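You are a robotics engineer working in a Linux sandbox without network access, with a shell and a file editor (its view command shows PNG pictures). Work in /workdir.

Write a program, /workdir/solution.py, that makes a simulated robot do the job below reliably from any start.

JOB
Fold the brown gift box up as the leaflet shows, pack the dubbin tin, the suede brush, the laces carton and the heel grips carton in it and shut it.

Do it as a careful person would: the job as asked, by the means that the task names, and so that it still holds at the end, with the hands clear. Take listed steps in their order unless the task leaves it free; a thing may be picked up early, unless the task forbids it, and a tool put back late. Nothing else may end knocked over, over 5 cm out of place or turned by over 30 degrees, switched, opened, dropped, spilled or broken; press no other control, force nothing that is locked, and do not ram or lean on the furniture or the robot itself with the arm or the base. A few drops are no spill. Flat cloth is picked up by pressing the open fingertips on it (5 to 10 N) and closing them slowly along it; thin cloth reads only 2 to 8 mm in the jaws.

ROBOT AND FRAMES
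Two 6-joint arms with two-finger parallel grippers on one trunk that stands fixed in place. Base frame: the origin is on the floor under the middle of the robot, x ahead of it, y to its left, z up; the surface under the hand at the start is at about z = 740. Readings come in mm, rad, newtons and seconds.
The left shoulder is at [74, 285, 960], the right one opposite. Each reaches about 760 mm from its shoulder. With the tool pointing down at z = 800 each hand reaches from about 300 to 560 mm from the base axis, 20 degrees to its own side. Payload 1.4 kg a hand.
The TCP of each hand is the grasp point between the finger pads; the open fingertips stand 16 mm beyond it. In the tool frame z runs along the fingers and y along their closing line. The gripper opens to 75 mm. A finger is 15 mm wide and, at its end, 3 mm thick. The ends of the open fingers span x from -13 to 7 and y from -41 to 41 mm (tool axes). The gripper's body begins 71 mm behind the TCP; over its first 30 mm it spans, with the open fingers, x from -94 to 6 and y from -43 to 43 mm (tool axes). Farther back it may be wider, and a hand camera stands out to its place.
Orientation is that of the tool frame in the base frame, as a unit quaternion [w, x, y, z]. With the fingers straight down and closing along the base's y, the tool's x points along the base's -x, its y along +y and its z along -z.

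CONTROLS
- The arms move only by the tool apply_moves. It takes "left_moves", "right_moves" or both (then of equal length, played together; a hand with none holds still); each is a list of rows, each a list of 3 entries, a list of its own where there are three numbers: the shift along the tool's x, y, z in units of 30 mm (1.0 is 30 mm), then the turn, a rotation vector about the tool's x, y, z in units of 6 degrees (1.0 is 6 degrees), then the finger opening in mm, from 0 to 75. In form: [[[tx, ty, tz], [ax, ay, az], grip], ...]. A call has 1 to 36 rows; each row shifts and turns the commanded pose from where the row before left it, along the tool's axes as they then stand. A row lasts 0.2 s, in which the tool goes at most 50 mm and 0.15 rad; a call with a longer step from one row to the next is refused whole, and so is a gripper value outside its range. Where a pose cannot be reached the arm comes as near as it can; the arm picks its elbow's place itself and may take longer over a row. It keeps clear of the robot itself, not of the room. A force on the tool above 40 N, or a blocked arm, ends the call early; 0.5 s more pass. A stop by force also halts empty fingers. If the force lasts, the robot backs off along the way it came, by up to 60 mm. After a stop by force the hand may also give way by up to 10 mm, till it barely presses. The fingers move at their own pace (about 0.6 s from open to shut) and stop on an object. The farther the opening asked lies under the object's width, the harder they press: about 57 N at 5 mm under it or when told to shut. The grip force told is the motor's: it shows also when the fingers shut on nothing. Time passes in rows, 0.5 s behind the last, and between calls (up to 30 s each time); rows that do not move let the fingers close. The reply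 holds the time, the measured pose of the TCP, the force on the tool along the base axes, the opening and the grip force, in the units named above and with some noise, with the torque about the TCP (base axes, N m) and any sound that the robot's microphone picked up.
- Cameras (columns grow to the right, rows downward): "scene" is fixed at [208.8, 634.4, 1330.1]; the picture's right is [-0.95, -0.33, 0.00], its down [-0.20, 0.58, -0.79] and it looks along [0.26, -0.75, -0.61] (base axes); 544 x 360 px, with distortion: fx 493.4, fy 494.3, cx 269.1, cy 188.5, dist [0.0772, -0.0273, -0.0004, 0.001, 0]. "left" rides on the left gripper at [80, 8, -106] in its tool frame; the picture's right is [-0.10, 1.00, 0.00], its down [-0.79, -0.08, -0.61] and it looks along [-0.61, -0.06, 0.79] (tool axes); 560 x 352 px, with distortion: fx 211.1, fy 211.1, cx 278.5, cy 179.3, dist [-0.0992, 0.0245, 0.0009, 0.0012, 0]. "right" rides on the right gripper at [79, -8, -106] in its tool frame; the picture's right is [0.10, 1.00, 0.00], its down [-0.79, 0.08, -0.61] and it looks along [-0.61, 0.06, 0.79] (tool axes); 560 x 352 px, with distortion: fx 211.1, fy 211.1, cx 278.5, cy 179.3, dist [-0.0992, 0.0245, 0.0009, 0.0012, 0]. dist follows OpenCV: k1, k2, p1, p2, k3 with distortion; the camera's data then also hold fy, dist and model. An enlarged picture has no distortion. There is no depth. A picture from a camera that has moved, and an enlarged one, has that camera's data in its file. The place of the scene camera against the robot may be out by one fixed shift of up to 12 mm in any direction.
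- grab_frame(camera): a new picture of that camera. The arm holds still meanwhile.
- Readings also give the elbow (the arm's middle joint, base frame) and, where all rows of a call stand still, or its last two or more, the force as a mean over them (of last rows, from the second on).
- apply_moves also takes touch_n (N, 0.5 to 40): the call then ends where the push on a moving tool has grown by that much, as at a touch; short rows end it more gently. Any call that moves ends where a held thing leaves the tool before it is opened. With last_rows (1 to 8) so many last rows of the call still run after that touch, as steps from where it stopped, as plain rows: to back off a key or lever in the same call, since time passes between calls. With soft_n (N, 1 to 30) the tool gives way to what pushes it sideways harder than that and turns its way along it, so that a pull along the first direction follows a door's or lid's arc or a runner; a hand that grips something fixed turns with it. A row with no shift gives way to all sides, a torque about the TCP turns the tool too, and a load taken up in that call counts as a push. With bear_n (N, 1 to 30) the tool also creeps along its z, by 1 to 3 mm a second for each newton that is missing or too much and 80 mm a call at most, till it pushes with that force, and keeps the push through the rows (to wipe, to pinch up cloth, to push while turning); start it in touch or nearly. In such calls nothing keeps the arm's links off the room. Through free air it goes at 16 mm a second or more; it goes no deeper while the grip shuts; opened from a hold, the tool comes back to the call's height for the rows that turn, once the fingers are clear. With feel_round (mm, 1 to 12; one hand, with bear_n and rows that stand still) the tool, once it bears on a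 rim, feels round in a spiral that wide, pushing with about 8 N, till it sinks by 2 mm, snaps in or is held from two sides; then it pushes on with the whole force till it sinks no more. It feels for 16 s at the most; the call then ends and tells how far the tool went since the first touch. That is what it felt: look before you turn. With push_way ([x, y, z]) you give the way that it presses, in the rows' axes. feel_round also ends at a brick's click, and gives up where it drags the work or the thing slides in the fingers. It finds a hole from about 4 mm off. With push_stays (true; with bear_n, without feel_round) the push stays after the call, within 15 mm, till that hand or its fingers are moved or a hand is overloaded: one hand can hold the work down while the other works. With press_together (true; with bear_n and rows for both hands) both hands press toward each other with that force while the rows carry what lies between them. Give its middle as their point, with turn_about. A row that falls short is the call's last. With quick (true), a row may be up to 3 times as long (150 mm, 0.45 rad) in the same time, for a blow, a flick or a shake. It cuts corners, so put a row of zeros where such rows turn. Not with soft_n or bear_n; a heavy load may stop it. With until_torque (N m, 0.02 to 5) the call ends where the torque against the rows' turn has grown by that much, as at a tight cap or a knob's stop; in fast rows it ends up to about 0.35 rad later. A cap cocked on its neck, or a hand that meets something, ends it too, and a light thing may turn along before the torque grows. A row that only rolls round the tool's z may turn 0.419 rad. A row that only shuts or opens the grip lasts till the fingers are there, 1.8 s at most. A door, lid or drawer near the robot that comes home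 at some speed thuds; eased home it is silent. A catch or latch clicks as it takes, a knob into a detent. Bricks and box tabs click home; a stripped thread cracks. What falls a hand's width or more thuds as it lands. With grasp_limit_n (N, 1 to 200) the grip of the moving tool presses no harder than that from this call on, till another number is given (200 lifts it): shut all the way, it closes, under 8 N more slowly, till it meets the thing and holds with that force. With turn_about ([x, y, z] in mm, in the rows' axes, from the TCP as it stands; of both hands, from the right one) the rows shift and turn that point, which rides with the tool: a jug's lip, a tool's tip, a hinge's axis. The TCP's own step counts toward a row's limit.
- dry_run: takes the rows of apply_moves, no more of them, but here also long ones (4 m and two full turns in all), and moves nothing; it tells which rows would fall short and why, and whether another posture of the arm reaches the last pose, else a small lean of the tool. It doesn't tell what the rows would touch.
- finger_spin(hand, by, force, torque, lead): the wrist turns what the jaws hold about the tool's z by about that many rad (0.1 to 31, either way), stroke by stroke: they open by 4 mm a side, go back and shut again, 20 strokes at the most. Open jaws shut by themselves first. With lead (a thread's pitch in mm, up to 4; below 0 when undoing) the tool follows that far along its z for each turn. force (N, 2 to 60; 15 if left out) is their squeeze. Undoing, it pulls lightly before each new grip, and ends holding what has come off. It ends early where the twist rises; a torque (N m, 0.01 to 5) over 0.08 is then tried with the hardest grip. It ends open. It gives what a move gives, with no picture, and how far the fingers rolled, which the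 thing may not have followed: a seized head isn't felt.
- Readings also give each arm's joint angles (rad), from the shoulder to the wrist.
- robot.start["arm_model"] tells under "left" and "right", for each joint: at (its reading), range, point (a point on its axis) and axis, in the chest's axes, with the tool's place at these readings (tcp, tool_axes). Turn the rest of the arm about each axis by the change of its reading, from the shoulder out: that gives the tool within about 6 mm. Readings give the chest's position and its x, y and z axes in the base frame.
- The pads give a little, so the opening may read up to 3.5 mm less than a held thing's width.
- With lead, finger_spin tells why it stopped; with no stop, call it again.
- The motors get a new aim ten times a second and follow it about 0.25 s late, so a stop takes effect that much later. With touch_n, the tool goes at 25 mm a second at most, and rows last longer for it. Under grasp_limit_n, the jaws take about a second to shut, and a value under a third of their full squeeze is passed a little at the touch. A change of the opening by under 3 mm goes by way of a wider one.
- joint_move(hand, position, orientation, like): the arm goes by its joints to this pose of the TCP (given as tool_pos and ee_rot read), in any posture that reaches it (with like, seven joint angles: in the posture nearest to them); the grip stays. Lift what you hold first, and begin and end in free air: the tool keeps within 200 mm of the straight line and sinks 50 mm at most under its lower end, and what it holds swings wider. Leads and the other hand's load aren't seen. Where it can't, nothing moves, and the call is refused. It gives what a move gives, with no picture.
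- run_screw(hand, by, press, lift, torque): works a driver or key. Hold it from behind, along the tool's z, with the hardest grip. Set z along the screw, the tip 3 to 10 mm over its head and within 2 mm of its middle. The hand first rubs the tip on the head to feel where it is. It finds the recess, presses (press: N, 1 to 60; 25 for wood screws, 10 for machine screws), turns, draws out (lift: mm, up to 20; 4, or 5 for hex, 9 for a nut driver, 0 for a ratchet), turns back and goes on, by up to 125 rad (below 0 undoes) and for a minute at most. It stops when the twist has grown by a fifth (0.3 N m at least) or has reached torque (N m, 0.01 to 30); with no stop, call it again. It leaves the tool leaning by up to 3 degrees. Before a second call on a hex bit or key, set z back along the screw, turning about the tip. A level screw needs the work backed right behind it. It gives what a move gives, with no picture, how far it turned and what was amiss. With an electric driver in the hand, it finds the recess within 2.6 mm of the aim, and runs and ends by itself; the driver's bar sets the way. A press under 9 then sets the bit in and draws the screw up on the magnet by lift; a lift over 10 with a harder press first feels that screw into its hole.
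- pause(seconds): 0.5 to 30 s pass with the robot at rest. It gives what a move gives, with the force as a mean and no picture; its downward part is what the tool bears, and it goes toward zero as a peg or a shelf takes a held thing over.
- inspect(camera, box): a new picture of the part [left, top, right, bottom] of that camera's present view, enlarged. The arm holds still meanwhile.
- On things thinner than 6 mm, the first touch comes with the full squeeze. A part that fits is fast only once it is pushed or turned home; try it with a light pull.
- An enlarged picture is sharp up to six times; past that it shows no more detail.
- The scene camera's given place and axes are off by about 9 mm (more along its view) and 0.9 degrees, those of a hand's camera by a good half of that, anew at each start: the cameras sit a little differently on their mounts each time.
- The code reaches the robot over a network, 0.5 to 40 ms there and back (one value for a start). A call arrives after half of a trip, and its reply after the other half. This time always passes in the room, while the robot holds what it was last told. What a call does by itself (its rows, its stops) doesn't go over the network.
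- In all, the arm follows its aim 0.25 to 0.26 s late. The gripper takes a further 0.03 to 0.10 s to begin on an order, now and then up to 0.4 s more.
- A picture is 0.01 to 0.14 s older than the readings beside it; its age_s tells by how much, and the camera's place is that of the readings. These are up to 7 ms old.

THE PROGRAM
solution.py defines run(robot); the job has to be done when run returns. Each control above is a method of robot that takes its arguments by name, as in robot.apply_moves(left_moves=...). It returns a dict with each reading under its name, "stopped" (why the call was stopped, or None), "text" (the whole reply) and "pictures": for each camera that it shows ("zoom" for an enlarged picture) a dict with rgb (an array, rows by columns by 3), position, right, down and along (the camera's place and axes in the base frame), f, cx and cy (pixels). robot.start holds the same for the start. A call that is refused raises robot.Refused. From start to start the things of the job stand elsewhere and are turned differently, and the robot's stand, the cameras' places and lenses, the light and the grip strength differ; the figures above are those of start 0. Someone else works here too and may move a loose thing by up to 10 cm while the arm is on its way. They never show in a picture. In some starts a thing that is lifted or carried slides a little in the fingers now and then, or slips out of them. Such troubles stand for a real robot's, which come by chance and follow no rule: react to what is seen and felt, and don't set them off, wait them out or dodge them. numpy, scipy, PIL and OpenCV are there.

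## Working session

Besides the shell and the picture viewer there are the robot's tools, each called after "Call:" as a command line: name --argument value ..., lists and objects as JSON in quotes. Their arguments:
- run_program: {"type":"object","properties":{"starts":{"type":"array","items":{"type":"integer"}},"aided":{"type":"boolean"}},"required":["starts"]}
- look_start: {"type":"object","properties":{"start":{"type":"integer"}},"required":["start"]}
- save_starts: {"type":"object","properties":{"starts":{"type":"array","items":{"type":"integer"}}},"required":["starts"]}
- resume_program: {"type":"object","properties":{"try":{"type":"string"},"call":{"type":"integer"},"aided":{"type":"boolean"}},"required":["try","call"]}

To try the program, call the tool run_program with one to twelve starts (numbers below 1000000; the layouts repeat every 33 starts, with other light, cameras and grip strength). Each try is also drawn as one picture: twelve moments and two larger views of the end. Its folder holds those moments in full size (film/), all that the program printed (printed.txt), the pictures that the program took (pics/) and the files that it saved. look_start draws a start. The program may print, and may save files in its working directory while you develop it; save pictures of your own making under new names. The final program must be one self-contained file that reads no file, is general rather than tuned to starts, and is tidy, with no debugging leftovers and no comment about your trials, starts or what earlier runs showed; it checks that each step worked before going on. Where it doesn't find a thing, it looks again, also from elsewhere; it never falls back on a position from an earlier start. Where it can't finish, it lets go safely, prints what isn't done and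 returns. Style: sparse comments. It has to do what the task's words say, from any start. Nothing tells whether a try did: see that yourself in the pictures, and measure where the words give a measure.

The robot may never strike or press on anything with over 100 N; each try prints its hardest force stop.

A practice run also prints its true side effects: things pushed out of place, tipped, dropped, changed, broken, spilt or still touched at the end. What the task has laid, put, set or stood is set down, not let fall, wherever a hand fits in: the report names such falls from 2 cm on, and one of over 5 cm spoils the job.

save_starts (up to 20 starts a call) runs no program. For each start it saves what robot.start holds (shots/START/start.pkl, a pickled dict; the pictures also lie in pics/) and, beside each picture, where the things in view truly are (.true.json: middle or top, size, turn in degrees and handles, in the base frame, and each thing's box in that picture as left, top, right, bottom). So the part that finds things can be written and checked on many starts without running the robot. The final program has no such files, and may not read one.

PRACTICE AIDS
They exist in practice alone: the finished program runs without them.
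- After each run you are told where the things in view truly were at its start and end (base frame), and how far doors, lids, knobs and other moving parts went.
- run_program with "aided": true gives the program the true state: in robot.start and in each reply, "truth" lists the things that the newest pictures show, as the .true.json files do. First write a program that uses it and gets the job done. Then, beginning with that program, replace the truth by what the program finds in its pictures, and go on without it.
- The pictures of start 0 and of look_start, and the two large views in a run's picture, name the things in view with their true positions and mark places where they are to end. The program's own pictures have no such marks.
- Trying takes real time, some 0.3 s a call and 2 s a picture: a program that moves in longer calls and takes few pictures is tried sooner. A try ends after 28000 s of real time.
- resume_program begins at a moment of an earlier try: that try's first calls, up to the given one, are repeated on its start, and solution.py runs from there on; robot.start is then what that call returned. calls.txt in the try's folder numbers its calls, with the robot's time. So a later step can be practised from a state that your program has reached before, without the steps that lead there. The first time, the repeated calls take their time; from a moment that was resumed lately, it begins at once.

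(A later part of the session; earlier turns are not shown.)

```bash
cd /workdir && sed -n 288,482p src/job.py
```

```text
    def one_way(self, name, ways):
        best = choose_one(self.rig.arm, self.world.box, self.varied(ways), self.room())
        if best is None:
            raise Trouble(f"no way to reach the {name}")
        self.used.append(best[2].key)
        print("way", name, round(best[0], 1), best[1], best[2].flip, best[2].lean, best[2].frame[:3, 3])  #dev
        self.rest(OTHER[best[1]])
        return best[1:]

    def take_places(self, name):
        W = self.world
        later = self.room(folds={"back": 92, "lid": 14}) if name == "back" else None
        ways, held = fold_moves(name, W.angles)
        best = choose(self.rig.arm, W.box, self.varied(ways), held, self.room(), later)
        if best is None:
            raise Trouble(f"no way to reach the {name}")
        _, hand, way, hold = best
        self.used.append(way.key)
        print("way", name, hand, round(best[0], 1), {k: v for k, v in way.__dict__.items() if k in ("flip", "lean", "first", "last")}, move_pts(hold.T, hold.at), hold.T[:3, 2])  #dev
        self.travel(hand, way.above(45).moved(W.box))
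        self.look(hand)
        self.travel(OTHER[hand], hold.slack(45).moved(W.box))
        self.do(OTHER[hand], hold.slack(2), hold, speed=12)
        return hand, way, hold

    def let_go(self, hand, hold):
        self.do(OTHER[hand], hold.slack(), hold.slack(60), speed=15)
        self.world.loosen(3, 1.5)

    def lever(self, hand, way, rest, slant, goal):
        """One hold on a panel that stands at rest degrees. Tells where it may stand now, and how the fingertips slid."""
        rig, arm, flat, low = self.rig, self.rig.arm[hand], rest < 8, rest < 16
        first, press, up = slant * np.clip((16 - rest) / 10, 0, 1), 11 if flat else 24, way.edge(rest)[1] / 2
        self.do(hand, way.stand(first, 75, up=17 + up), speed=12)
        if flat:
            self.look(hand)
        self.do(hand, way.stand(first, 75, up=8 + up), speed=5)
        rig.settle(hand, 1.0)
        self.do(hand, way.stand(first, 75), way.stand(first, 75, press=press), speed=4)
        before, meets = arm.true()[:3, 3], way.opening(first, rest)
        self.do(hand, *[way.stand(first, 75 if flat else meets, meets - (26 if flat else 31), press)] * 5, grasp_limit_n=10)
        span, outward = arm.width, (arm.true()[:3, 3] - before) @ (self.world.box @ way.frame)[:3, 1]
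        print("   rest", round(rest), "foot", round(way.foot), "slant", round(slant, 1), "span", round(span - meets, 1), "outward", round(outward, 1), rig.last[hand + "_grip_force"])  #dev
        if span < meets - (way.foot - 5 if flat else 28):
            self.do(hand, *[way.stand(first, 75, press=press / 2)] * 3, grasp_limit_n=200)
            return rest if rest > 30 else 4, outward
        way.foot += min(span + 2.5 - meets, 0) if flat else 0
        self.world.expect(way.name, rest, 12)
        shut, most = way.opening(way.tilt, goal if way.foot > 35 else min(goal, 105)), way.carried(rest, first, way.tilt)
        tilts, least = [*np.arange(first + 2, way.tilt, 3.5), *[way.tilt] * 5], shut
        shut -= 0.9 * (way.foot - 24) * (way.foot <= 35 and goal > 110)  # the standing fingertip may slide toward the crease
        steps = [way.stand(t, max(way.opening(t, min(way.carried(rest, first, t), goal)) - 3, least), shut, 26) for t in tilts]
        if low:
            self.do(hand, way.stand(first, span, span - 6, 24), *steps[:4], grasp_limit_n=20)
            if arm.width < shut + 3:
                self.do(hand, *[way.stand(4, 75, press=20)] * 4, grasp_limit_n=200)
                return 4, outward
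        self.do(hand, *steps[4 * low:], grasp_limit_n=14 if low else way.squeeze)
        print("   most", most, "w", round(arm.width, 1), "shut", round(shut, 1))  #dev
        self.mark(hand, "tipped")  #dev
        if way.foot > 35 and arm.width < way.opening(way.tilt, min(goal, 108)) + 2:
            self.do(hand, *[way.stand(way.tilt, shut, press=26)] * 4, grasp_limit_n=15)
            goal > 110 and self.mark(hand, "curled")  #dev
            rig.wait(28 if goal > 110 else 4)
            after = 0.59 * (goal - 10)
        elif low and arm.width < shut + 2:
            after = 14
        else:
            rig.wait(4)
            after = 0.57 * (min(most, goal) - 9) * way.stays
        self.do(hand, *[way.stand(t, w, press=22) for t, w in zip(np.linspace(way.tilt, 4, 6), np.linspace(min(arm.width + 8, 75), 75, 6))],
                grasp_limit_n=200)
        return after, outward

    def strokes(self, name, least, goal):
        """Levers a panel up in one way, hold by hold; tells whether it stays at the least angle before progress ends."""
        W, slant, stalled = self.world, -2.0, 0
        hand, way = self.one_way(name, lever_moves(name))
        way.hardest = max(28 - sum(key[0] == name for key in self.used), 24)
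        self.travel(hand, way.set_for(W.angles[name]).stand(slant, 75, up=55).moved(W.box))
        self.look(hand, name)
        while (rest := W.angles[name]) < least and stalled < 3:
            after, outward = self.lever(hand, way.set_for(rest), rest, slant, goal)
            self.lift_off(hand, 55)
            self.rig.realign(hand)
            W.loosen(3, 1.5)
            W.expect(name, after, min(1 + after / 5, 10))
            self.look(hand, name)
            slant = np.clip(slant + np.clip(0.3 * (outward - 0.5), -1.7, 1.7) * (rest < 8), -6, 2)
            stalled += 1 if W.angles[name] < rest + 5 else 0.3
        return rest >= least

    def fold_up(self, name, least, goal):
        if not any(self.strokes(name, least, goal) for _ in range(3)):
            raise Trouble(f"the {name} does not come up")

    def fold_ear(self, name):
        """A back ear that sticks out jams the back wall."""
        W = self.world
        least = 62 if name[0] == "front ear" else min(82.5 - sum(key[0] == name for key in self.used), 80.5)
        if W.angles[name] > least:
            return
        hand, way, hold = self.take_places(name)
        self.do(hand, way.above(25), speed=15)
        self.look(hand, name)
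        if abs(W.angles[name] - way.rest) > 20:
            raise Trouble(f"the {name} stands elsewhere")
        self.do(hand, way.above(0), speed=8)
        self.rig.settle(hand, 2)
        self.do(hand, *[way.closing(k / 5) for k in range(1, 6)], grasp_limit_n=200)
        self.do(hand, *way.sweep(), way.sweep()[-1], turn=8, grasp_limit_n=25)
        self.mark(hand, "end")  #dev
        self.rig.wait(10)
        self.do(hand, *[way.at(deg, 0) for deg in np.linspace(way.last, 82, 7)], *[way.at(80, 28)] * 3, way.at(80, 28, 45), turn=8)
        self.let_go(hand, hold)
        W.expect(name, 82, 9)
        self.look(hand, name)
        if W.angles[name] < least:
            raise Trouble(f"the {name} has sprung back")

    def press_rim(self, hand, way):
        """Bends the rim over the ears; tells whether they have given way. Where they jam, they do less so the next time."""
        arm = self.rig.arm[hand]
        self.do(hand, way.again()[0], speed=12)
        self.rig.settle(hand, 1.5)
        self.do(hand, *way.again()[1:], speed=5)
        for grip in (29, 33, 38):
            self.do(hand, *[way.press(grip)] * 8, speed=3)
            self.mark(hand, "pressed")  #dev
            if arm.true()[2, 3] < arm.goal.T[2, 3] - 17:
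                return True
        return False

    def roll_front(self, hand, way):
        """Draws the inner wall down against the ears and eases the squeeze while its tabs sink into the slots."""
        arm, self.rig.clicks, self.world.outcomes = self.rig.arm[hand], 0, CREASED
        for _ in range(4):
            if self.press_rim(hand, way):
                break
            self.rig.wait(12)
            self.do(hand, *way.off(), speed=8)
        else:
            self.world.outcomes = UNCREASED + CREASED[:2]
            return self.do(hand, way.above(25))
        self.do(hand, *way.tuck(), way.tuck()[-1], speed=4)
        self.mark(hand, "tuck")  #dev
        self.rig.wait(20)
        self.do(hand, way.step((-12, 8), 0, 27, 0, (-3, 0)), *[way.astride(10, 0)] * 8, grasp_limit_n=25)
        self.do(hand, *[way.astride(10, 0)] * 5, grasp_limit_n=200)
        self.mark(hand, "squeezed")  #dev
        if not 5 < arm.width < 13:
            self.world.outcomes = UNCREASED + CREASED[:2]
        else:
            light = arm.width - 0.6
            self.do(hand, *[way.astride(10, light)] * 3, *[way.astride(3, light, 22)] * 4, way.astride(3, light, 8), speed=3, grasp_limit_n=12)
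            self.mark(hand, "dragged")  #dev
        ajar, wide = arm.width + 3.5, max(30, arm.width + 15)
        self.do(hand, *[way.astride(4, ajar)] * 4, *[way.astride(14, wide)] * 3, way.astride(90, wide), grasp_limit_n=200)

    def fold_front(self):
        W = self.world
        hand, way, hold = self.take_places("front")
        self.do(hand, way.above(15), speed=15)
        self.look(hand)
        W.outcomes = UNCREASED
        if not way.raised:
            self.do(hand, way.above(6), speed=5)
            self.rig.settle(hand)
            self.do(hand, *way.sweep(), speed=6)
            self.mark(hand, "swept")  #dev
            self.rig.wait(5)
            self.do(hand, *way.back(), speed=12)
        self.roll_front(hand, way)
        self.let_go(hand, hold)
        self.look(hand)

    def seat(self, along):
        """Presses the rim down, so that the tabs click home."""
        W = self.world
        hand, way = self.one_way("rim", across(Seat, (along,)))
        self.travel(hand, way.at(90).moved(W.box))
        self.look(hand)
        self.do(hand, way.at(56), way.at(52), speed=12)
        self.rig.settle(hand)
        W.outcomes = CREASED
        self.do(hand, *[way.at(45, 10)] * 3, *[way.at(45, 24)] * 10, speed=3)
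        self.mark(hand, "seated")  #dev
        self.lift_off(hand, 45)
        W.loosen(2, 1)
        self.look(hand)

    def fold_front_wall(self):
        W = self.world
        for k, along in enumerate((0, 0, 0, 50, -50, 0)):
            if W.outcomes:
```

```bash
cd /workdir && for s in 98 100; do echo == $s; awk '/CKPT fold-left-back-ear/{f=1} f' runs/082_start$s/dev.txt | cut -c1-210 | head -48; done
```

```text
== 98
CKPT fold-left-back-ear-in call 275
   cpu 48 real 746
way rim 10.4 left 1 10 [-110.5    0.     1.5]
278 look left ok q=0.42 n=188 d[4, 7]+2 !Lfe~90 box[421, -64, 742]y260t0 Lfe=70 Rfe=86 Ls=83 Rs=84
   measure rim 0 -> 0 10.1 5.2
280 look left ok q=0.35 n=165 d[3, 7]+2 !Lfe~90 box[421, -64, 742]y260t0 Lfe=70 Rfe=86 Ls=83 Rs=84 Lbe=83
   rest 0 foot 21 slant -2.0 span 0.3 outward -0.8 8.4
   most 44 w 46.5 shut 29.7
289 tipped at [-103.8   -3.9   -4.3] err [-14.4  -3.9  -7.3] F [-1.3  1.6 23.4] w 46.5 6.7 box[421, -61, 742]y260t0 iw=13 wt=26 Lfe=70 Rfe=86 Ls=83 Rs=84 Lbe=83 Rbe=85
293 look left ok q=0.36 n=179 d[2, 8]+2 !wt~11 !Lfe~90 box[421, -64, 742]y260t0 iw=-1 wt=7 Lfe=70 Rfe=86 Rs=84 Ls=83
   measure rim 11 -> 9 7.4 5.8
way front left 7.9 {'flip': 1, 'lean': 0} [45.  0.  3.] [-0.6  0.  -0.8]
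295 look left ok q=0.41 n=240 d[2, 8]+2 !Lfe~90 box[421, -64, 742]y260t0 iw=-1 wt=7 Lfe=70 Rfe=86 Rs=84 Ls=83
299 look left ok q=0.35 n=172 d[3, 9]+2 !Lfe~90 box[420, -64, 741]y260t0 iw=-1 wt=7 Rbe=85 Lbe=83 Lfe=70 Rs=84 Rfe=86
305 swept at [-25.7  -0.7  65.7] err [14.9 -0.7  0.6] F [ -8.2 -12.8   4.5] w 31.7 0.0 box[421, -63, 741]y260t0 iw=15 wt=46 Rbe=85 fw=92 Lbe=83 Lfe=101 Rfe=112 Rs=84
314 pressed at [-58.2  21.1   3.7] err [-15.9  21.1 -37.8] F [-1.1  6.  20.7] w 28.5 0.1 box[421, -63, 741]y260t0 fw=47 wt=39 iw=6 Lfe=72 Rbe=85 Lbe=83 Rfe=86 Rs=83 Ls=74
316 tuck at [-59.5  19.1  -1.4] err [-17.   19.1  -7.9] F [-9.4 -4.8 22.7] w 27.1 1.8 box[421, -63, 741]y260t0 fw=57 wt=46 iw=8 Lfe=77 Rbe=85 Lbe=83 Rfe=86 Rs=83 Ls=73
320 squeezed at [-64.4  17.8  14.8] err [-0.4 17.8  3.3] F [4.3 8.2 1. ] w 2.3 29.4 box[421, -63, 741]y260t0 fw=89 wt=10 iw=-5 Lfe=90 Rbe=85 Lbe=82 Rfe=89 Ls=73 Rs=83
   outcomes [(0.3, 227), (0.35, 212), (0.37, 212), (0.33, 196), (0.33, 158), (0.32, 173), (0.33, 152)]
323 look left ok q=0.37 n=212 d[1, 7]+2 !Ls~81 !Lfe~90 box[421, -62, 741]y260t0 iw=2 wt=26 fw=48 Rbe=85 Lbe=82 Lfe=72 Rfe=86 Rs=83 Ls=72
way front left 6.9 {'flip': 1, 'lean': 10} [45.  0.  3.] [-0.6  0.  -0.8]
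325 look left BAD q=0.30 n=218 d[1, 7]+2 !Ls~81 !Lfe~90 box[421, -62, 741]y260t0 iw=2 wt=26 Rbe=85 Lbe=82 fw=48 Rs=83 Rfe=86 Lfe=72 Ls=72
search [(-2, 0.29), (-2, 0.29), (-3, 0.29), (-3, 0.28), (1, 0.3), (-16, 0.24)] [415.9 -97.9 -98.4]
TROUBLE 325 Lost('the box does not look as it should') ['fold_front_wall2059', 'fold_front2021', 'take_places1880']
326 trouble at [-118.5   -4.2  101.1] err [ 1.  -4.2 -5.4] F [ 2.3  9.3 -0.1] w 29.4 0.0 box[421, -62, 741]y260t0 iw=2 wt=26 Rbe=85 Lbe=82 fw=48 Rs=83 Lfe=72 Rfe=86 Ls=72
search [(-31, 0.18), (-25, 0.2), (-31, 0.18), (31, 0.39), (-64, 0.2), (-67, 0.18), (28, 0.39), (-54, 0.2), (30, 0.39), (33, 0.39)] [422.2 -49.2 -98.3]
search [(-77, 0.16), (-82, 0.13), (-55, 0.24), (86, 0.46), (86, 0.46), (58, 0.47), (76, 0.45), (85, 0.46), (85, 0.46)] [421.8 -54.5 -98.1]
way front left 4.4 {'flip': 1, 'lean': 0} [45.  0.  3.] [-0.6  0.  -0.8]
340 look left ok q=0.38 n=257 d[1, 8]+2 !Ls~81 !Lfe~90 box[421, -62, 741]y260t0 iw=2 wt=26 fw=48 Lfe=72 Rfe=86 Rs=83 Ls=72
344 look left ok q=0.33 n=185 d[2, 8]+2 !Lfe~90 box[421, -62, 741]y260t0 iw=1 wt=26 Rbe=85 fw=48 Lbe=82 Rs=83 Rfe=86 Lfe=72
351 pressed at [-50.1  -4.6  40.7] err [-7.9 -4.6 -0.8] F [-4.3  1.4 29. ] w 29.9 1.8 box[421, -62, 741]y260t0 wt=70 iw=7 fw=93 Rbe=85 Lbe=82 Lfe=117 Rfe=119 Rs=81
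353 pressed at [-49.2  -2.4  42.3] err [-10.7  -2.4   0.8] F [-7.3 -4.2 27.1] w 32.9 1.3 box[421, -62, 741]y260t0 wt=71 iw=6 fw=93 Rbe=85 Lbe=82 Lfe=118 Rfe=120 Rs=82
355 pressed at [-48.8  -2.4  41.8] err [-15.   -2.4   0.3] F [-8.  -5.1 27.9] w 38.2 1.2 box[421, -62, 741]y260t0 wt=73 fw=93 iw=6 Rbe=85 Lbe=82 Lfe=118 Rfe=120 Rs=82
364 pressed at [-44.   -2.7   5.7] err [ -1.8  -2.7 -35.8] F [ 1.9  7.1 16.8] w 29.0 0.1 box[421, -61, 741]y260t0 fw=91 iw=55 wt=98 Rbe=85 Rfe=91 Lfe=90 Lbe=82 Rs=91
   STOP 365 stopped in row 11 (left hand): the held thing left the tool; the commanded 
367 tuck at [-38.9  -4.2  -1.8] err [ 3.6 -4.2 -8.3] F [-7.4 -5.6 23.9] w 28.3 8.6 box[421, -61, 741]y260t0 iw=56 fw=88 wt=97 Rbe=85 Lfe=90 Rfe=90 Lbe=82 Rs=91 Ls=90
371 squeezed at [-64.9  -1.3   4.8] err [-0.9 -1.3 -6.7] F [ 5.1 10.8 -1.6] w 8.7 27.4 box[422, -60, 741]y260t0 fw=90 iw=110 wt=70 Lfe=90 Rbe=85 Rfe=90 Lbe=82 Rs=89
373 dragged at [-65.7  -1.8   0.8] err [-1.7 -1.8 -3.7] F [-1.1 -3.4 13.7] w 8.7 28.1 box[422, -60, 741]y260t0 fw=90 iw=109 wt=72 Rbe=85 Lfe=90 Rfe=90 Lbe=82 Rs=89
   outcomes [(0.36, 168), (0.37, 166), (0.31, 211)]
376 look left ok q=0.37 n=166 d[0, 7]+2 !Ls~81 !Lfe~90 box[422, -60, 742]y260t0 iw=62 wt=54 fw=54 Rbe=85 Lbe=82 Lfe=84 Rfe=86 Rs=85 Ls=86
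way front left 3.4 {'flip': 1, 'lean': 10} [45.  0.  3.] [-0.6  0.  -0.8]
379 look left ok q=0.36 n=206 d[0, 7]+2 !iw~57 !Ls~81 !Lfe~90 box[422, -60, 742]y260t0 wt=54 Rbe=85 iw=62 Lbe=82 fw=54 Rs=85 Ls=86 Rfe=86 Lfe=84
384 look left ok q=0.36 n=155 d[1, 7]+2 !iw~58 !Ls~81 !Lfe~90 box[422, -60, 741]y260t0 wt=54 Rbe=85 iw=62 Lbe=82 fw=54 Rs=85 Lfe=84 Ls=86
390 pressed at [-43.3  -8.6  45. ] err [-1.1 -8.6  3.5] F [-1.7  2.7 29.8] w 29.0 0.1 box[422, -60, 741]y260t0 iw=48 wt=72 fw=61 Rbe=85 Lbe=82 Lfe=88 Rfe=91 Rs=90
392 pressed at [-39.6  -6.6  47.8] err [-1.2 -6.6  6.3] F [-4.9 -6.4 29. ] w 32.2 0.2 box[422, -60, 741]y260t0 iw=48 wt=72 fw=60 Rbe=85 Lbe=82 Lfe=88 Rfe=88 Rs=90
394 pressed at [-35.7  -6.2  49. ] err [-1.9 -6.2  7.5] F [-3.5 -5.8 30. ] w 37.5 0.0 box[422, -60, 741]y260t0 iw=47 wt=72 fw=60 Rbe=85 Lbe=82 Lfe=88 Rfe=88 Rs=90
403 pressed at [-57.9  -9.2  40.8] err [-15.7  -9.2  -0.7] F [-4.8  1.2 30.3] w 29.4 0.1 box[422, -59, 741]y260t0 iw=53 wt=65 fw=45 Rbe=85 Lbe=82 Lfe=83 Rfe=83 Rs=86
405 pressed at [-69.2  -6.3  13.1] err [-30.8  -6.3 -28.4] F [-3.1 -3.7 20. ] w 33.1 0.0 box[422, -59, 741]y260t0 iw=102 wt=83 Rbe=85 Rfe=86 Lfe=71 Lbe=82 Rs=84
== 100
CKPT fold-left-back-ear-in call 290
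   cpu 45 real 744
way rim 10.4 left 1 10 [-110.5    0.     1.5]
293 look left ok q=0.46 n=189 d[3, -11]-2 !Lfe~87 box[423, -23, 742]y265t0 Lfe=69 Rfe=85 Ls=84 Rs=83 Lbe=83 Rbe=85
   measure rim 0 -> 3 10.6 4.1
295 look left ok q=0.46 n=154 d[2, -11]-2 !Lfe~87 box[423, -23, 742]y265t0 Lfe=69 Rfe=85 Ls=84 Rs=83 Lbe=83
   rest 0 foot 21 slant -2.0 span 0.6 outward -1.9 9.4
   most 44 w 30.6 shut 29.7
304 tipped at [-89.8  -2.6  -7.6] err [ -0.4  -2.6 -10.6] F [-1.6 -2.9 23.5] w 30.6 0.0 box[423, -22, 742]y265t0 wt=1 iw=-1 Lfe=69 Rfe=85 Ls=84 Rs=83 Lbe=83
307 look left ok q=0.47 n=170 d[2, -12]-2 !wt~13 !Lfe~87 box[423, -22, 742]y265t0 iw=-1 wt=2 Lfe=69 Rfe=85 Ls=84 Rs=83 Rbe=85 Lbe=83
   measure rim 13 -> 9 13.3 10.6
way front left 8.1 {'flip': 1, 'lean': 0} [45.  0.  3.] [-0.6  0.  -0.8]
309 look left ok q=0.46 n=230 d[3, -12]-2 !wt~10 !Lfe~87 box[423, -22, 742]y265t0 iw=-1 wt=2 Lfe=69 Rfe=85 Ls=84 Rs=83
313 look left ok q=0.37 n=170 d[3, -11]-2 !wt~8 !Lfe~87 box[423, -22, 741]y265t0 iw=-1 wt=2 Lbe=83 Rbe=85 Lfe=69 Rfe=85 Ls=84 Rs=83
319 swept at [-24.    1.6  52.1] err [ 16.6   1.6 -13.1] F [ -5.6 -10.6   1. ] w 31.6 0.0 box[423, -22, 741]y265t0 Lbe=83 Rbe=85 Lfe=69 Rfe=85 Ls=84 Rs=83 wt=1
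328 pressed at [-55.9 -10.1   6.9] err [-13.7 -10.1 -34.6] F [ 0.8  6.3 18. ] w 28.2 0.0 box[423, -22, 741]y265t0 wt=1 iw=-1 Rfe=85 Lbe=83 Rbe=85 Lfe=69 Ls=84 Rs=83
330 tuck at [-53.8 -11.3  -1.1] err [-11.3 -11.3  -7.6] F [-6.8 -6.  22.6] w 27.2 0.0 box[423, -22, 741]y265t0 wt=1 Rfe=85 iw=-1 Lbe=83 Rbe=85 Lfe=69 Ls=84 Rs=83
334 squeezed at [-67.8   1.2   5. ] err [-3.8  1.2 -6.5] F [ 5.1 10.1 -1.9] w 0.0 39.6 box[423, -22, 741]y265t0 wt=1 iw=-1 Lfe=69 Rfe=85 Lbe=83 Rbe=85 Ls=84 Rs=83
   outcomes [(0.45, 236), (0.43, 231), (0.41, 224), (0.41, 222), (0.45, 165), (0.41, 177), (0.45, 163)]
337 look left ok q=0.45 n=236 d[2, -11]-2 !wt~10 !Lfe~87 box[423, -21, 741]y265t0 Lbe=83 Rbe=85 Rfe=85 wt=1 Lfe=69 iw=-1 Ls=84 Rs=83
way rim 9.4 left 1 20 [-110.5    0.     1.5]
340 look left ok q=0.48 n=179 d[2, -11]-2 !wt~6 !Lfe~87 box[423, -21, 741]y265t0 iw=-1 wt=1 Rfe=85 Lfe=69 Rs=83 Ls=84 Rbe=85 Lbe=83
   measure rim 6 -> 6 12.7 5.2
342 look left ok q=0.48 n=160 d[2, -11]-1 !Lfe~87 box[423, -21, 741]y265t0 iw=-1 wt=1 Lfe=69 Rfe=85 Ls=84 Rs=83 Lbe=83
   rest 6 foot 21 slant -2.0 span -2.3 outward -2.7 9.4
   most 50 w 42.5 shut 29.8
351 tipped at [-104.3   -6.3   -6.1] err [-14.9  -6.3  -9.1] F [-3.4 -0.7 23.8] w 42.5 11.5 box[423, -20, 742]y265t0 iw=25 wt=12 Lfe=69 Rfe=85 Rs=83 Ls=84 Lbe=83
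355 look left ok q=0.47 n=179 d[1, -11]-1 !wt~10 !iw~-2 !Lfe~87 box[423, -22, 742]y265t0 iw=9 wt=2 Rfe=85 Lfe=69 Rs=83 Ls=84
   measure rim 10 -> 6 14.4 5.4
   rest 10 foot 22 slant -3.0 span -1.9 outward -6.5 12.4
   most 54 w 43.5 shut 30.1
365 tipped at [-102.2   -7.3   -7.1] err [-13.3  -7.3 -10.1] F [-2.8  2.4 23.4] w 43.5 7.2 box[423, -23, 741]y265t0 iw=36 wt=12 Rfe=85 Lfe=69 Rs=83 Ls=84 Lbe=83
369 look left ok q=0.47 n=177 d[2, -10]-2 !wt~13 !iw~-3 !Lfe~87 box[422, -25, 742]y265t0 iw=17 wt=2 Rfe=84 Lfe=69 Rs=83 Ls=84
   measure rim 13 -> 12 13.5 10.9
   rest 13 foot 22 slant -3.0 span -2.0 outward -6.3 11.8
   most 56 w 39.4 shut 30.4
377 tipped at [-103.4   -5.5   -6.8] err [-14.8  -5.5  -9.8] F [-3.   0.3 24.3] w 39.4 14.8 box[422, -26, 741]y265t0 iw=48 wt=8 Lfe=69 Rfe=84 Rs=83 Ls=84 Lbe=82
381 look left ok q=0.47 n=177 d[2, -9]-1 !wt~16 !iw~-1 !Lfe~87 box[422, -29, 742]y265t0 iw=25 wt=2 Rfe=84 Lfe=69 Rs=83 Ls=84
   measure rim 16 -> 18 14.7 11.1
way front left 7.1 {'flip': 1, 'lean': 10} [45.  0.  3.] [-0.6  0.  -0.8]
383 look left ok q=0.44 n=214 d[2, -9]-2 !wt~17 !iw~-0 !Lfe~87 box[422, -29, 742]y265t0 iw=25 wt=2 Lfe=69 Rfe=84 Ls=84 Rs=83
387 look left ok q=0.35 n=160 d[2, -10]-2 !wt~18 !iw~-0 !Lfe~87 box[422, -28, 741]y265t0 iw=25 wt=2 Lbe=82 Rbe=84 Lfe=69 Ls=84 Rfe=84 Rs=83
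393 swept at [-27.5   1.1  67.4] err [13.1  1.1  2.2] F [-7.5 -9.5  5.7] w 32.0 0.8 box[422, -28, 741]y265t0 iw=55 wt=11 fw=91 Rbe=84 Lbe=82 Lfe=92 Rfe=92 Rs=82 Ls=75
   STOP 400 stopped in row 21 (left hand): the force on the tool passed its limit at 40
403 pressed at [-65.7 -20.9   4.2] err [-23.5 -20.9 -37.3] F [ 0.7  7.2 18. ] w 28.6 0.0 box[422, -28, 741]y265t0 fw=47 wt=4 iw=30 Rfe=85 Rbe=84 Lbe=82 Lfe=71 Rs=82 Ls=72
405 tuck at [-66.2 -22.1   0.3] err [-23.7 -22.1  -6.2] F [-7.7 -4.1 25.1] w 28.9 9.9 box[422, -28, 741]y265t0 fw=59 wt=5 iw=36 Rfe=85 Rbe=84 Lbe=82 Lfe=77 Rs=82 Ls=72
   STOP 407 stopped in row 9 (left hand): the held thing left the tool; the commanded p
410 squeezed at [-69.7 -16.9  12.9] err [ -5.7 -16.9   1.4] F [1.6 2.1 0.8] w 2.0 50.7 box[422, -26, 741]y265t0 fw=91 wt=-4 bw=1 iw=11 Rfe=96 Rbe=84 Lbe=82 Lfe=93 Rs=81 Ls=72
```

```bash
cd /workdir && for s in 99 101 125; do echo == $s; awk '/CKPT fold-left-back-ear/{f=1} f' runs/082_start$s/dev.txt | sed 's/ Rbe=[0-9]*//; s/ Lbe=[0-9]*//' | cut -c1-190 | head -44; done
```

```text
== 99
CKPT fold-left-back-ear-in call 254
   cpu 42 real 698
way rim 11.0 left 1 0 [-110.5  -18.     1.5]
257 look left ok q=0.42 n=245 d[-1, 6]+1 !Rfe~88 box[380, -2, 742]y261t0 Rfe=84 Lfe=82 Rs=86 Ls=84
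   measure rim 0 -> 0 12.5 6.4
259 look left ok q=0.44 n=180 d[-1, 6]+1 box[380, -2, 742]y261t0 Rfe=84 Lfe=82 Rs=86 Ls=84
   rest 0 foot 21 slant -2.0 span 1.3 outward -0.1 7.4
   most 44 w 33.1 shut 29.7
268 tipped at [-95.1 -16.6  -7.5] err [ -5.7   1.4 -10.5] F [-2.6 -1.6 21.2] w 33.1 0.0 box[380, -1, 742]y260t0 wt=6 iw=-1 Rfe=84 Lfe=82 Rs=86 Ls=84
272 look left ok q=0.43 n=206 d[-1, 7]+1 !wt~10 box[380, -3, 742]y261t0 iw=-1 wt=6 Rfe=84 Lfe=82 Rs=86 Ls=84
   measure rim 10 -> 6 12.7 6.3
way front left 8.2 {'flip': 1, 'lean': 0} [45.  0.  3.] [-0.6  0.  -0.8]
274 look left ok q=0.45 n=230 d[-1, 7]+1 box[380, -3, 742]y261t0 iw=-1 wt=6 Lfe=82 Rfe=84 Ls=84 Rs=86
278 look left ok q=0.41 n=165 d[-1, 7]+2 box[380, -3, 741]y260t0 iw=-1 wt=6 Lfe=82 Rfe=84 Ls=84 Rs=86
284 swept at [-25.1   6.9  56.4] err [15.5  6.9 -8.8] F [-4.4 -8.   1.6] w 31.4 0.0 box[380, -2, 741]y260t0 Lfe=82 Ls=84 Rfe=84 Rs=86 wt=7
292 pressed at [-59.7   2.7   6.3] err [-17.5   2.7 -35.2] F [ 0.9  5.6 15.5] w 29.0 0.1 box[380, -2, 741]y260t0 wt=7 Lfe=82 Rfe=84 Ls=84 Rs=85
294 tuck at [-56.8   1.5  -1.7] err [-14.3   1.5  -8.2] F [-7.  -3.6 22.9] w 26.9 0.0 box[380, -2, 741]y260t0 wt=7 Lfe=82 Rfe=84 Ls=84 Rs=85
298 squeezed at [-65.8   3.6   6.3] err [-1.8  3.6 -5.2] F [ 5.3  7.7 -3.1] w 0.0 8.1 box[380, -1, 741]y261t0 wt=7 Lfe=82 Rfe=84 Ls=84 Rs=85
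   outcomes [(0.42, 227), (0.41, 218), (0.39, 214), (0.39, 211), (0.41, 154), (0.39, 166), (0.43, 150)]
301 look left ok q=0.42 n=227 d[-1, 6]+1 !Rfe~88 box[379, -1, 742]y261t0 Lfe=82 wt=7 Rfe=84 Ls=84 Rs=85
way rim 10.4 left 1 10 [-110.5    0.     1.5]
304 look left ok q=0.47 n=183 d[-1, 7]+1 !fw~5 box[379, -1, 742]y261t0 wt=7 Lfe=82 Rfe=84 Rs=85 Ls=84
   measure rim 4 -> 0 11.7 3.4
306 look left ok q=0.47 n=156 d[-1, 7]+1 !fw~5 !wt~1 box[379, -1, 742]y261t0 wt=7 Lfe=82 Rfe=84 Ls=84 Rs=85
   rest 4 foot 21 slant -2.0 span -2.1 outward -0.5 6.3
   most 48 w 43.4 shut 29.7
315 tipped at [-102.1   -4.2   -5. ] err [-12.8  -4.2  -8. ] F [-5.9 -2.2 22.9] w 43.4 12.6 box[380, 3, 742]y260t0 iw=13 wt=31 Lfe=82 Rfe=84 Ls=84 Rs=85
319 look left ok q=0.47 n=166 d[-3, 6]+2 !fw~5 box[380, 1, 742]y260t0 iw=-1 wt=10 Lfe=82 Rfe=84 Ls=84 Rs=85
   measure rim 9 -> 6 11.1 1.3
   rest 9 foot 21 slant -2.3 span 1.7 outward -2.0 8.6
   most 53 w 43.7 shut 30.0
329 tipped at [-100.3   -5.2   -8.1] err [-11.2  -5.2 -11.1] F [-5.9 -1.3 21.8] w 43.7 5.7 box[379, 0, 742]y260t0 iw=11 wt=34 Lfe=82 Rfe=84 Ls=84 Rs=85
333 look left ok q=0.47 n=170 d[-2, 7]+2 !fw~5 box[379, -1, 742]y260t0 iw=-1 wt=11 Lfe=82 Rfe=84 Ls=84 Rs=85
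   measure rim 10 -> 6 10.2 1.2
   rest 10 foot 22 slant -2.3 span 0.8 outward -3.4 6.9
   most 54 w 43.2 shut 30.1
343 tipped at [-101.7   -6.9   -8.2] err [-12.7  -6.9 -11.2] F [-4.9 -1.1 21.3] w 43.2 15.4 box[379, -1, 742]y261t0 iw=12 wt=34 Rfe=84 Lfe=82 Rs=85 Ls=84
347 look left ok q=0.47 n=170 d[-3, 8]+1 !fw~6 box[379, -2, 742]y261t0 iw=-1 wt=11 Lfe=82 Rfe=84 Rs=85 Ls=84
   measure rim 11 -> 9 11.0 9.6
way rim 10.0 left 1 -10 [-110.5  -18.     1.5]
349 look left ok q=0.45 n=264 d[-2, 8]+1 !fw~6 box[379, -2, 742]y261t0 iw=-1 wt=11 Rfe=84 Lfe=82 Rs=85 Ls=84
   measure rim 8 -> 3 13.0 3.7
351 look left ok q=0.44 n=210 d[-1, 8]+1 !fw~6 !wt~7 box[379, -2, 742]y261t0 iw=-1 wt=11 Rfe=84 Lfe=82 Rs=85 Ls=84
   rest 8 foot 21 slant -2.0 span -4.5 outward 1.8 7.2
== 101
CKPT fold-left-back-ear-in call 236
   cpu 36 real 633
way rim 10.4 left 1 10 [-110.5    0.     1.5]
239 look left ok q=0.48 n=207 d[-4, -12]-2 !Rfe~89 box[427, -26, 742]y265t0 Lfe=69 Rfe=85 Ls=82 Rs=83
   measure rim 0 -> 0 12.3 6.1
241 look left ok q=0.48 n=167 d[-5, -12]-2 box[427, -26, 742]y265t0 Lfe=69 Rfe=85 Ls=82 Rs=83
   rest 0 foot 21 slant -2.0 span 0.9 outward -0.1 6.4
   most 44 w 42.9 shut 29.7
250 tipped at [-104.8   -4.1   -4.8] err [-15.4  -4.1  -7.8] F [-3.5 -2.2 23.9] w 42.9 8.3 box[427, -24, 742]y265t0 iw=12 wt=25 Lfe=69 Rfe=85 Ls=82 Rs=83
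254 look left ok q=0.49 n=186 d[-5, -13]-1 box[426, -26, 742]y265t0 iw=-1 wt=7 Lfe=69 Rfe=85 Ls=82 Rs=83
   measure rim 9 -> 6 14.3 6.6
way front left 8.3 {'flip': 1, 'lean': 0} [45.  0.  3.] [-0.6  0.  -0.8]
256 look left ok q=0.49 n=261 d[-5, -12]-1 box[426, -26, 742]y265t0 iw=-1 wt=7 Lfe=69 Rfe=85 Rs=83 Ls=82
260 look left ok q=0.42 n=176 d[-5, -12]-1 box[426, -26, 741]y265t0 iw=-1 wt=7 Lfe=69 Rs=83 Rfe=85 Ls=82
266 swept at [-24.2   0.4  67.3] err [16.4  0.4  2.2] F [ -6.6 -10.2   4. ] w 32.4 0.1 box[426, -26, 741]y265t0 iw=14 wt=44 fw=92 Lfe=101 Rfe=106 Rs=82 Ls=78
272 pressed at [-46.6  -2.9  40.8] err [-4.4 -2.9 -0.7] F [-3.4  0.7 28.2] w 29.7 2.4 box[426, -26, 741]y265t0 wt=70 iw=13 fw=92 Lfe=109 Rfe=110 Rs=84 Ls=84
274 pressed at [-45.1  -0.6  38.1] err [-6.6 -0.6 -3.4] F [-4.2 -0.5 24.7] w 32.9 2.4 box[426, -26, 741]y265t0 wt=86 fw=92 iw=10 Lfe=109 Rfe=110 Rs=90 Ls=90
276 pressed at [-45.   -0.6  37.5] err [-11.2  -0.6  -4. ] F [-6.3 -4.6 25.6] w 38.3 1.5 box[426, -26, 741]y265t0 wt=88 fw=92 iw=10 Lfe=109 Rfe=110 Rs=92 Ls=91
285 pressed at [-43.8  -0.2   4.5] err [ -1.5  -0.2 -37. ] F [ 2.3  2.3 14.9] w 28.9 0.7 box[427, -26, 741]y265t0 fw=90 iw=57 wt=98 Lfe=90 Rfe=91 Rs=91 Ls=90
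   STOP 286 stopped in row 11 (left hand): the held thing left the tool; the commanded 
   STOP 287 stopped in row 2 (left hand): the held thing left the tool; the commanded p
289 tuck at [-48.2  -1.2  -2.2] err [-5.7 -1.2 -8.7] F [-6.8 -3.4 23.2] w 27.3 0.1 box[427, -21, 741]y266t0 iw=78 fw=88 wt=85 Lfe=89 Rfe=89 Rs=89 Ls=89
293 squeezed at [-67.4   1.    2.8] err [-3.4  1.  -8.7] F [1.3 1.2 0. ] w 8.6 34.7 box[427, -21, 741]y265t0 fw=90 iw=111 wt=70 Lfe=90 Rfe=90 Rs=88 Ls=88
295 dragged at [-67.9   0.4   0.7] err [-3.9  0.4 -3.8] F [ 4.   3.8 11. ] w 8.6 35.2 box[427, -21, 741]y265t0 fw=90 iw=110 wt=70 Lfe=90 Rfe=90 Rs=88 Ls=88
   outcomes [(0.45, 174), (0.47, 176), (0.34, 220)]
298 look left ok q=0.47 n=176 d[-6, -14]-1 !Lfe~69 !Rfe~89 box[427, -21, 741]y265t0 iw=61 wt=54 fw=53 Lfe=84 Rfe=84 Rs=85 Ls=85
way front left 7.4 {'flip': 1, 'lean': -10} [45.  0.  3.] [-0.6  0.  -0.8]
301 look left ok q=0.49 n=232 d[-6, -13]-1 !Rfe~89 box[427, -21, 741]y265t0 wt=54 iw=61 fw=53 Rs=85 Rfe=84 Ls=85
306 look left ok q=0.45 n=202 d[-6, -14]-1 !iw~57 !Rfe~89 box[427, -20, 741]y265t0 wt=54 iw=61 fw=53 Rfe=84 Ls=85 Rs=85
313 pressed at [-41.7 -21.9  48.8] err [ 0.5 -3.9  7.3] F [-1.8  1.2 29.8] w 29.2 0.0 box[427, -20, 741]y265t0 iw=57 wt=64 fw=56 Rfe=88 Lfe=88 Rs=90 Ls=90
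315 pressed at [-37.9 -19.4  51.3] err [ 0.5 -1.4  9.8] F [-2.3 -1.  27.9] w 32.7 0.0 box[427, -20, 741]y265t0 iw=57 wt=65 fw=56 Rfe=88 Lfe=88 Rs=90 Ls=90
317 pressed at [-33.7 -19.2  52.6] err [ 0.1 -1.2 11.1] F [-3.6 -3.  28.4] w 37.0 0.0 box[427, -20, 741]y265t0 iw=56 wt=65 fw=55 Rfe=88 Lfe=88 Rs=90 Ls=90
326 pressed at [-36.6 -22.6  49.8] err [ 5.7 -4.6  8.3] F [-1.4  0.8 29. ] w 28.4 0.0 box[427, -20, 741]y266t0 iw=62 wt=60 fw=58 Rfe=91 Lfe=89 Rs=90 Ls=90
328 pressed at [-32.2 -20.2  52.3] err [ 6.3 -2.2 10.8] F [-2.7 -4.6 26.9] w 32.7 0.1 box[427, -20, 741]y266t0 iw=62 wt=60 fw=57 Rfe=90 Lfe=88 Rs=90 Ls=90
330 pressed at [-28.1 -19.9  53.5] err [ 5.7 -1.9 12. ] F [-2.9 -4.9 27.9] w 36.7 0.1 box[427, -20, 741]y266t0 iw=62 wt=60 fw=57 Rfe=90 Rs=90 Lfe=88 Ls=90
339 pressed at [-31.  -17.8  50.2] err [11.2  0.2  8.7] F [-1.6  1.2 27.8] w 28.6 0.1 box[427, -19, 741]y266t0 iw=63 wt=59 fw=62 Rfe=100 Lfe=93 Rs=91 Ls=90
341 pressed at [-27.4 -16.   52.4] err [11.1  2.  10.9] F [-0.   1.9 28.6] w 31.6 0.1 box[427, -19, 741]y266t0 iw=63 wt=59 fw=62 Rfe=100 Lfe=92 Rs=91 Ls=90
343 pressed at [-22.3 -14.9  54.6] err [11.5  3.1 13.1] F [-4.1 -4.8 27.7] w 37.0 0.0 box[428, -19, 741]y266t0 iw=63 wt=59 fw=62 Rfe=100 Lfe=92 Rs=91 Ls=91
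352 pressed at [-38.5 -20.   49.6] err [ 3.8 -2.   8.1] F [-0.8  0.9 28.6] w 28.6 0.0 box[428, -19, 741]y266t0 iw=62 wt=60 fw=59 Rfe=92 Lfe=88 Rs=90 Ls=90
354 pressed at [-34.3 -17.8  52.2] err [ 4.2  0.2 10.7] F [-3.1 -5.6 27.1] w 31.9 0.1 box[428, -19, 741]y266t0 iw=62 wt=60 fw=59 Rfe=92 Lfe=88 Rs=90 Ls=90
356 pressed at [-29.8 -17.4  53.7] err [ 4.   0.6 12.2] F [-1.4 -1.9 27.7] w 37.0 0.0 box[428, -19, 741]y266t0 iw=62 wt=60 fw=59 Rfe=91 Lfe=88 Rs=90 Ls=90
   outcomes [(0.36, 282), (0.43, 258), (0.5, 211), (0.51, 221), (0.51, 221), (0.5, 221), (0.51, 224)]
361 look left ok q=0.51 n=221 d[-7, -13]-2 !wt~28 !iw~70 box[428, -19, 741]y266t0 wt=55 iw=61 fw=51 Rfe=85 Ls=85 Rs=85
way front left 6.7 {'flip': 1, 'lean': 10} [45.  0.  3.] [-0.6  0.  -0.8]
== 125
CKPT fold-left-back-ear-in call 270
   cpu 49 real 760
way rim 10.4 left 1 10 [-110.5    0.     1.5]
273 look left ok q=0.41 n=197 d[-4, -11]-1 box[396, -57, 742]y265t0 Lfe=70 Rfe=86 Rs=82 Ls=85
   measure rim 0 -> 3 6.8 0.6
275 look left ok q=0.36 n=153 d[-4, -10]-1 box[396, -57, 742]y265t0 Lfe=70 Rfe=86 Ls=85 Rs=82
   rest 0 foot 21 slant -2.0 span -1.0 outward 0.3 6.2
   most 44 w 42.9 shut 29.7
284 tipped at [-105.3    0.4   -0.6] err [-15.9   0.4  -3.6] F [-4.1 -1.1 24.8] w 42.9 13.0 box[396, -55, 742]y265t0 iw=27 wt=11 Lfe=69 Rfe=85 Ls=85 Rs=82
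288 look left ok q=0.41 n=165 d[-4, -9]-1 !wt~10 !iw~0 box[396, -59, 742]y265t0 iw=11 wt=1 Lfe=69 Rfe=85 Ls=84 Rs=82
   measure rim 10 -> 9 13.3 9.8
way front left 7.8 {'flip': 1, 'lean': 0} [45.  0.  3.] [-0.6  0.  -0.8]
290 look left ok q=0.42 n=223 d[-4, -9]-2 !wt~9 !iw~0 box[396, -59, 742]y265t0 iw=11 wt=1 Lfe=69 Rfe=85 Rs=82 Ls=84
294 look left ok q=0.36 n=159 d[-4, -9]-2 !wt~8 !iw~0 box[396, -59, 741]y265t0 iw=11 wt=1 Lfe=69 Rfe=85 Ls=84 Rs=82
300 swept at [-28.7  -0.5  67.9] err [11.9 -0.5  2.7] F [ -7.8 -10.    5.1] w 31.9 0.5 box[396, -59, 741]y265t0 iw=33 wt=28 fw=93 Lfe=101 Rfe=112 Rs=81 Ls=75
306 pressed at [-50.4  -4.1  44.3] err [-8.1 -4.1  2.8] F [-3.6  0.3 28.5] w 30.0 3.7 box[396, -59, 741]y265t0 wt=44 iw=27 fw=96 Lfe=117 Rfe=130 Ls=76 Rs=78
308 pressed at [-48.5  -2.   46. ] err [-10.   -2.    4.5] F [-7.4 -4.9 28.1] w 33.4 2.1 box[396, -59, 741]y265t0 wt=48 iw=26 fw=96 Lfe=119 Rfe=126 Ls=77 Rs=77
310 pressed at [-47.8  -2.2  44.7] err [-14.   -2.2   3.2] F [-7.2 -4.6 28.2] w 37.6 1.1 box[396, -59, 741]y265t0 wt=51 fw=96 iw=24 Lfe=121 Rfe=123 Ls=78 Rs=77
319 pressed at [-49.1  -4.   43.4] err [-6.8 -4.   1.9] F [-5.   1.4 28.7] w 29.3 2.3 box[396, -59, 741]y265t0 wt=47 iw=45 fw=92 Lfe=99 Rfe=100 Ls=81 Rs=82
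321 pressed at [-47.6  -1.6  44.8] err [-9.2 -1.6  3.3] F [-7.5 -4.1 28.2] w 33.4 2.0 box[396, -59, 741]y265t0 wt=52 iw=44 fw=92 Lfe=100 Rfe=101 Ls=83 Rs=83
323 pressed at [-46.7  -1.8  43.3] err [-13.   -1.8   1.8] F [-7.5 -3.9 29. ] w 38.0 0.6 box[396, -59, 741]y265t0 wt=56 fw=91 iw=44 Lfe=99 Rfe=101 Ls=84 Rs=84
332 pressed at [-41.1  -4.3  48.7] err [ 1.2 -4.3  7.2] F [-2.4  0.  29.3] w 27.7 0.1 box[396, -58, 741]y265t0 iw=26 wt=87 fw=74 Lfe=89 Rfe=94 Ls=90 Rs=91
334 pressed at [-36.3  -1.9  52. ] err [ 2.2 -1.9 10.5] F [-4.3 -3.7 29.2] w 31.9 0.1 box[396, -57, 741]y265t0 iw=25 wt=87 fw=74 Lfe=89 Rfe=92 Ls=90 Rs=91
336 pressed at [-32.   -2.5  52.6] err [ 1.8 -2.5 11.1] F [-3.2 -3.4 29. ] w 37.2 0.1 box[396, -57, 741]y265t0 iw=24 wt=88 fw=74 Lfe=89 Rfe=90 Ls=90 Rs=91
343 pressed at [-45.5  -5.9  48.3] err [-3.3 -5.9  6.8] F [-2.1  1.7 31.9] w 27.7 0.1 box[396, -57, 741]y265t0 wt=66 iw=30 fw=82 Lfe=88 Rfe=93 Ls=83 Rs=83
   STOP 344 stopped in row 3 (left hand): the force on the tool passed its limit at 40 
346 pressed at [-62.3  -3.8  39.1] err [-23.8  -3.8  -2.4] F [-8.2 -5.1 30.9] w 33.4 2.3 box[396, -57, 741]y265t0 iw=39 wt=82 fw=49 Lfe=88 Rfe=88 Ls=91 Rs=91
348 pressed at [-60.6  -4.1  38.5] err [-26.8  -4.1  -3. ] F [-8.  -2.9 31.1] w 38.4 0.2 box[396, -57, 741]y265t0 iw=45 wt=76 fw=52 Lfe=101 Rfe=102 Ls=91 Rs=91
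   outcomes [(0.27, 159), (0.27, 163), (0.39, 119), (0.35, 103), (0.33, 120), (0.42, 133), (0.38, 135)]
353 look left ok q=0.42 n=133 d[-4, -11]-2 !iw~28 !Lfe~68 box[396, -57, 741]y265t0 wt=56 fw=52 iw=33 Lfe=82 Rfe=86 Ls=84 Rs=82
way front left 6.8 {'flip': 1, 'lean': 10} [45.  0.  3.] [-0.6  0.  -0.8]
356 look left ok q=0.39 n=182 d[-4, -10]-2 !iw~28 !Lfe~68 box[396, -57, 741]y265t0 iw=33 wt=56 fw=52 Rs=82 Ls=84 Lfe=82 Rfe=86
361 look left ok q=0.39 n=130 d[-4, -10]-2 !iw~28 !Lfe~68 box[396, -57, 741]y265t0 wt=56 iw=33 fw=52 Rs=82 Ls=84 Lfe=82
368 pressed at [-61.1  -2.9  36. ] err [-18.8  -2.9  -5.5] F [-4.2 -0.3 30.9] w 29.3 0.0 box[396, -57, 741]y265t0 iw=26 wt=94 fw=45 Lfe=88 Rfe=88 Rs=91 Ls=91
370 pressed at [-58.1  -0.4  37.7] err [-19.6  -0.4  -3.8] F [-6.3 -3.8 27.8] w 32.3 0.1 box[396, -57, 741]y265t0 iw=30 wt=91 fw=44 Lfe=88 Rfe=88 Rs=91 Ls=91
372 pressed at [-57.2  -0.7  37.5] err [-23.4  -0.7  -4. ] F [-7.  -3.7 29.6] w 37.6 0.1 box[396, -57, 741]y265t0 iw=34 wt=87 fw=44 Lfe=88 Rfe=89 Rs=91 Ls=91
381 pressed at [-63.2  -7.9  35.5] err [-20.9  -7.9  -6. ] F [-4.7 -2.1 29. ] w 29.3 0.7 box[396, -57, 741]y265t0 iw=30 wt=91 fw=44 Lfe=88 Rfe=88 Rs=91 Ls=91
383 pressed at [-60.8  -5.6  37.1] err [-22.3  -5.6  -4.4] F [-6.4 -3.8 29.5] w 32.3 0.0 box[396, -57, 741]y265t0 iw=32 wt=89 fw=44 Lfe=88 Rfe=88 Rs=91 Ls=91
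385 pressed at [-59.5  -6.1  36.7] err [-25.7  -6.1  -4.8] F [-7.6 -4.2 28.9] w 38.4 0.6 box[396, -57, 741]y265t0 iw=46 wt=76 fw=47 Lfe=98 Rfe=100 Rs=91 Ls=91
   STOP 393 stopped in row 4 (left hand): the force on the tool passed its limit at 40 
395 pressed at [-64.9  -7.3  34.8] err [-22.7  -7.3  -6.7] F [-5.4 -1.8 31. ] w 28.9 0.5 box[397, -57, 741]y265t0 iw=33 wt=88 fw=44 Lfe=87 Rfe=87 Rs=91 Ls=91
397 pressed at [-62.7  -5.2  36.3] err [-24.3  -5.2  -5.2] F [-8.4 -4.4 29. ] w 33.4 0.6 box[397, -57, 741]y265t0 iw=40 wt=82 fw=45 Lfe=91 Rfe=92 Rs=91 Ls=91
399 pressed at [-61.7  -5.4  36.2] err [-28.   -5.4  -5.3] F [-7.6 -4.  29.1] w 38.4 0.0 box[397, -57, 741]y265t0 iw=44 wt=78 fw=47 Lfe=102 Rfe=104 Rs=91 Ls=91
407 pressed at [-35.1  -7.8  44.7] err [ 7.1 -7.8  3.2] F [-0.1  1.8 30.5] w 28.5 0.0 box[397, -57, 741]y265t0 wt=97 iw=28 fw=91 Lfe=93 Rfe=93 Rs=90 Ls=90
```

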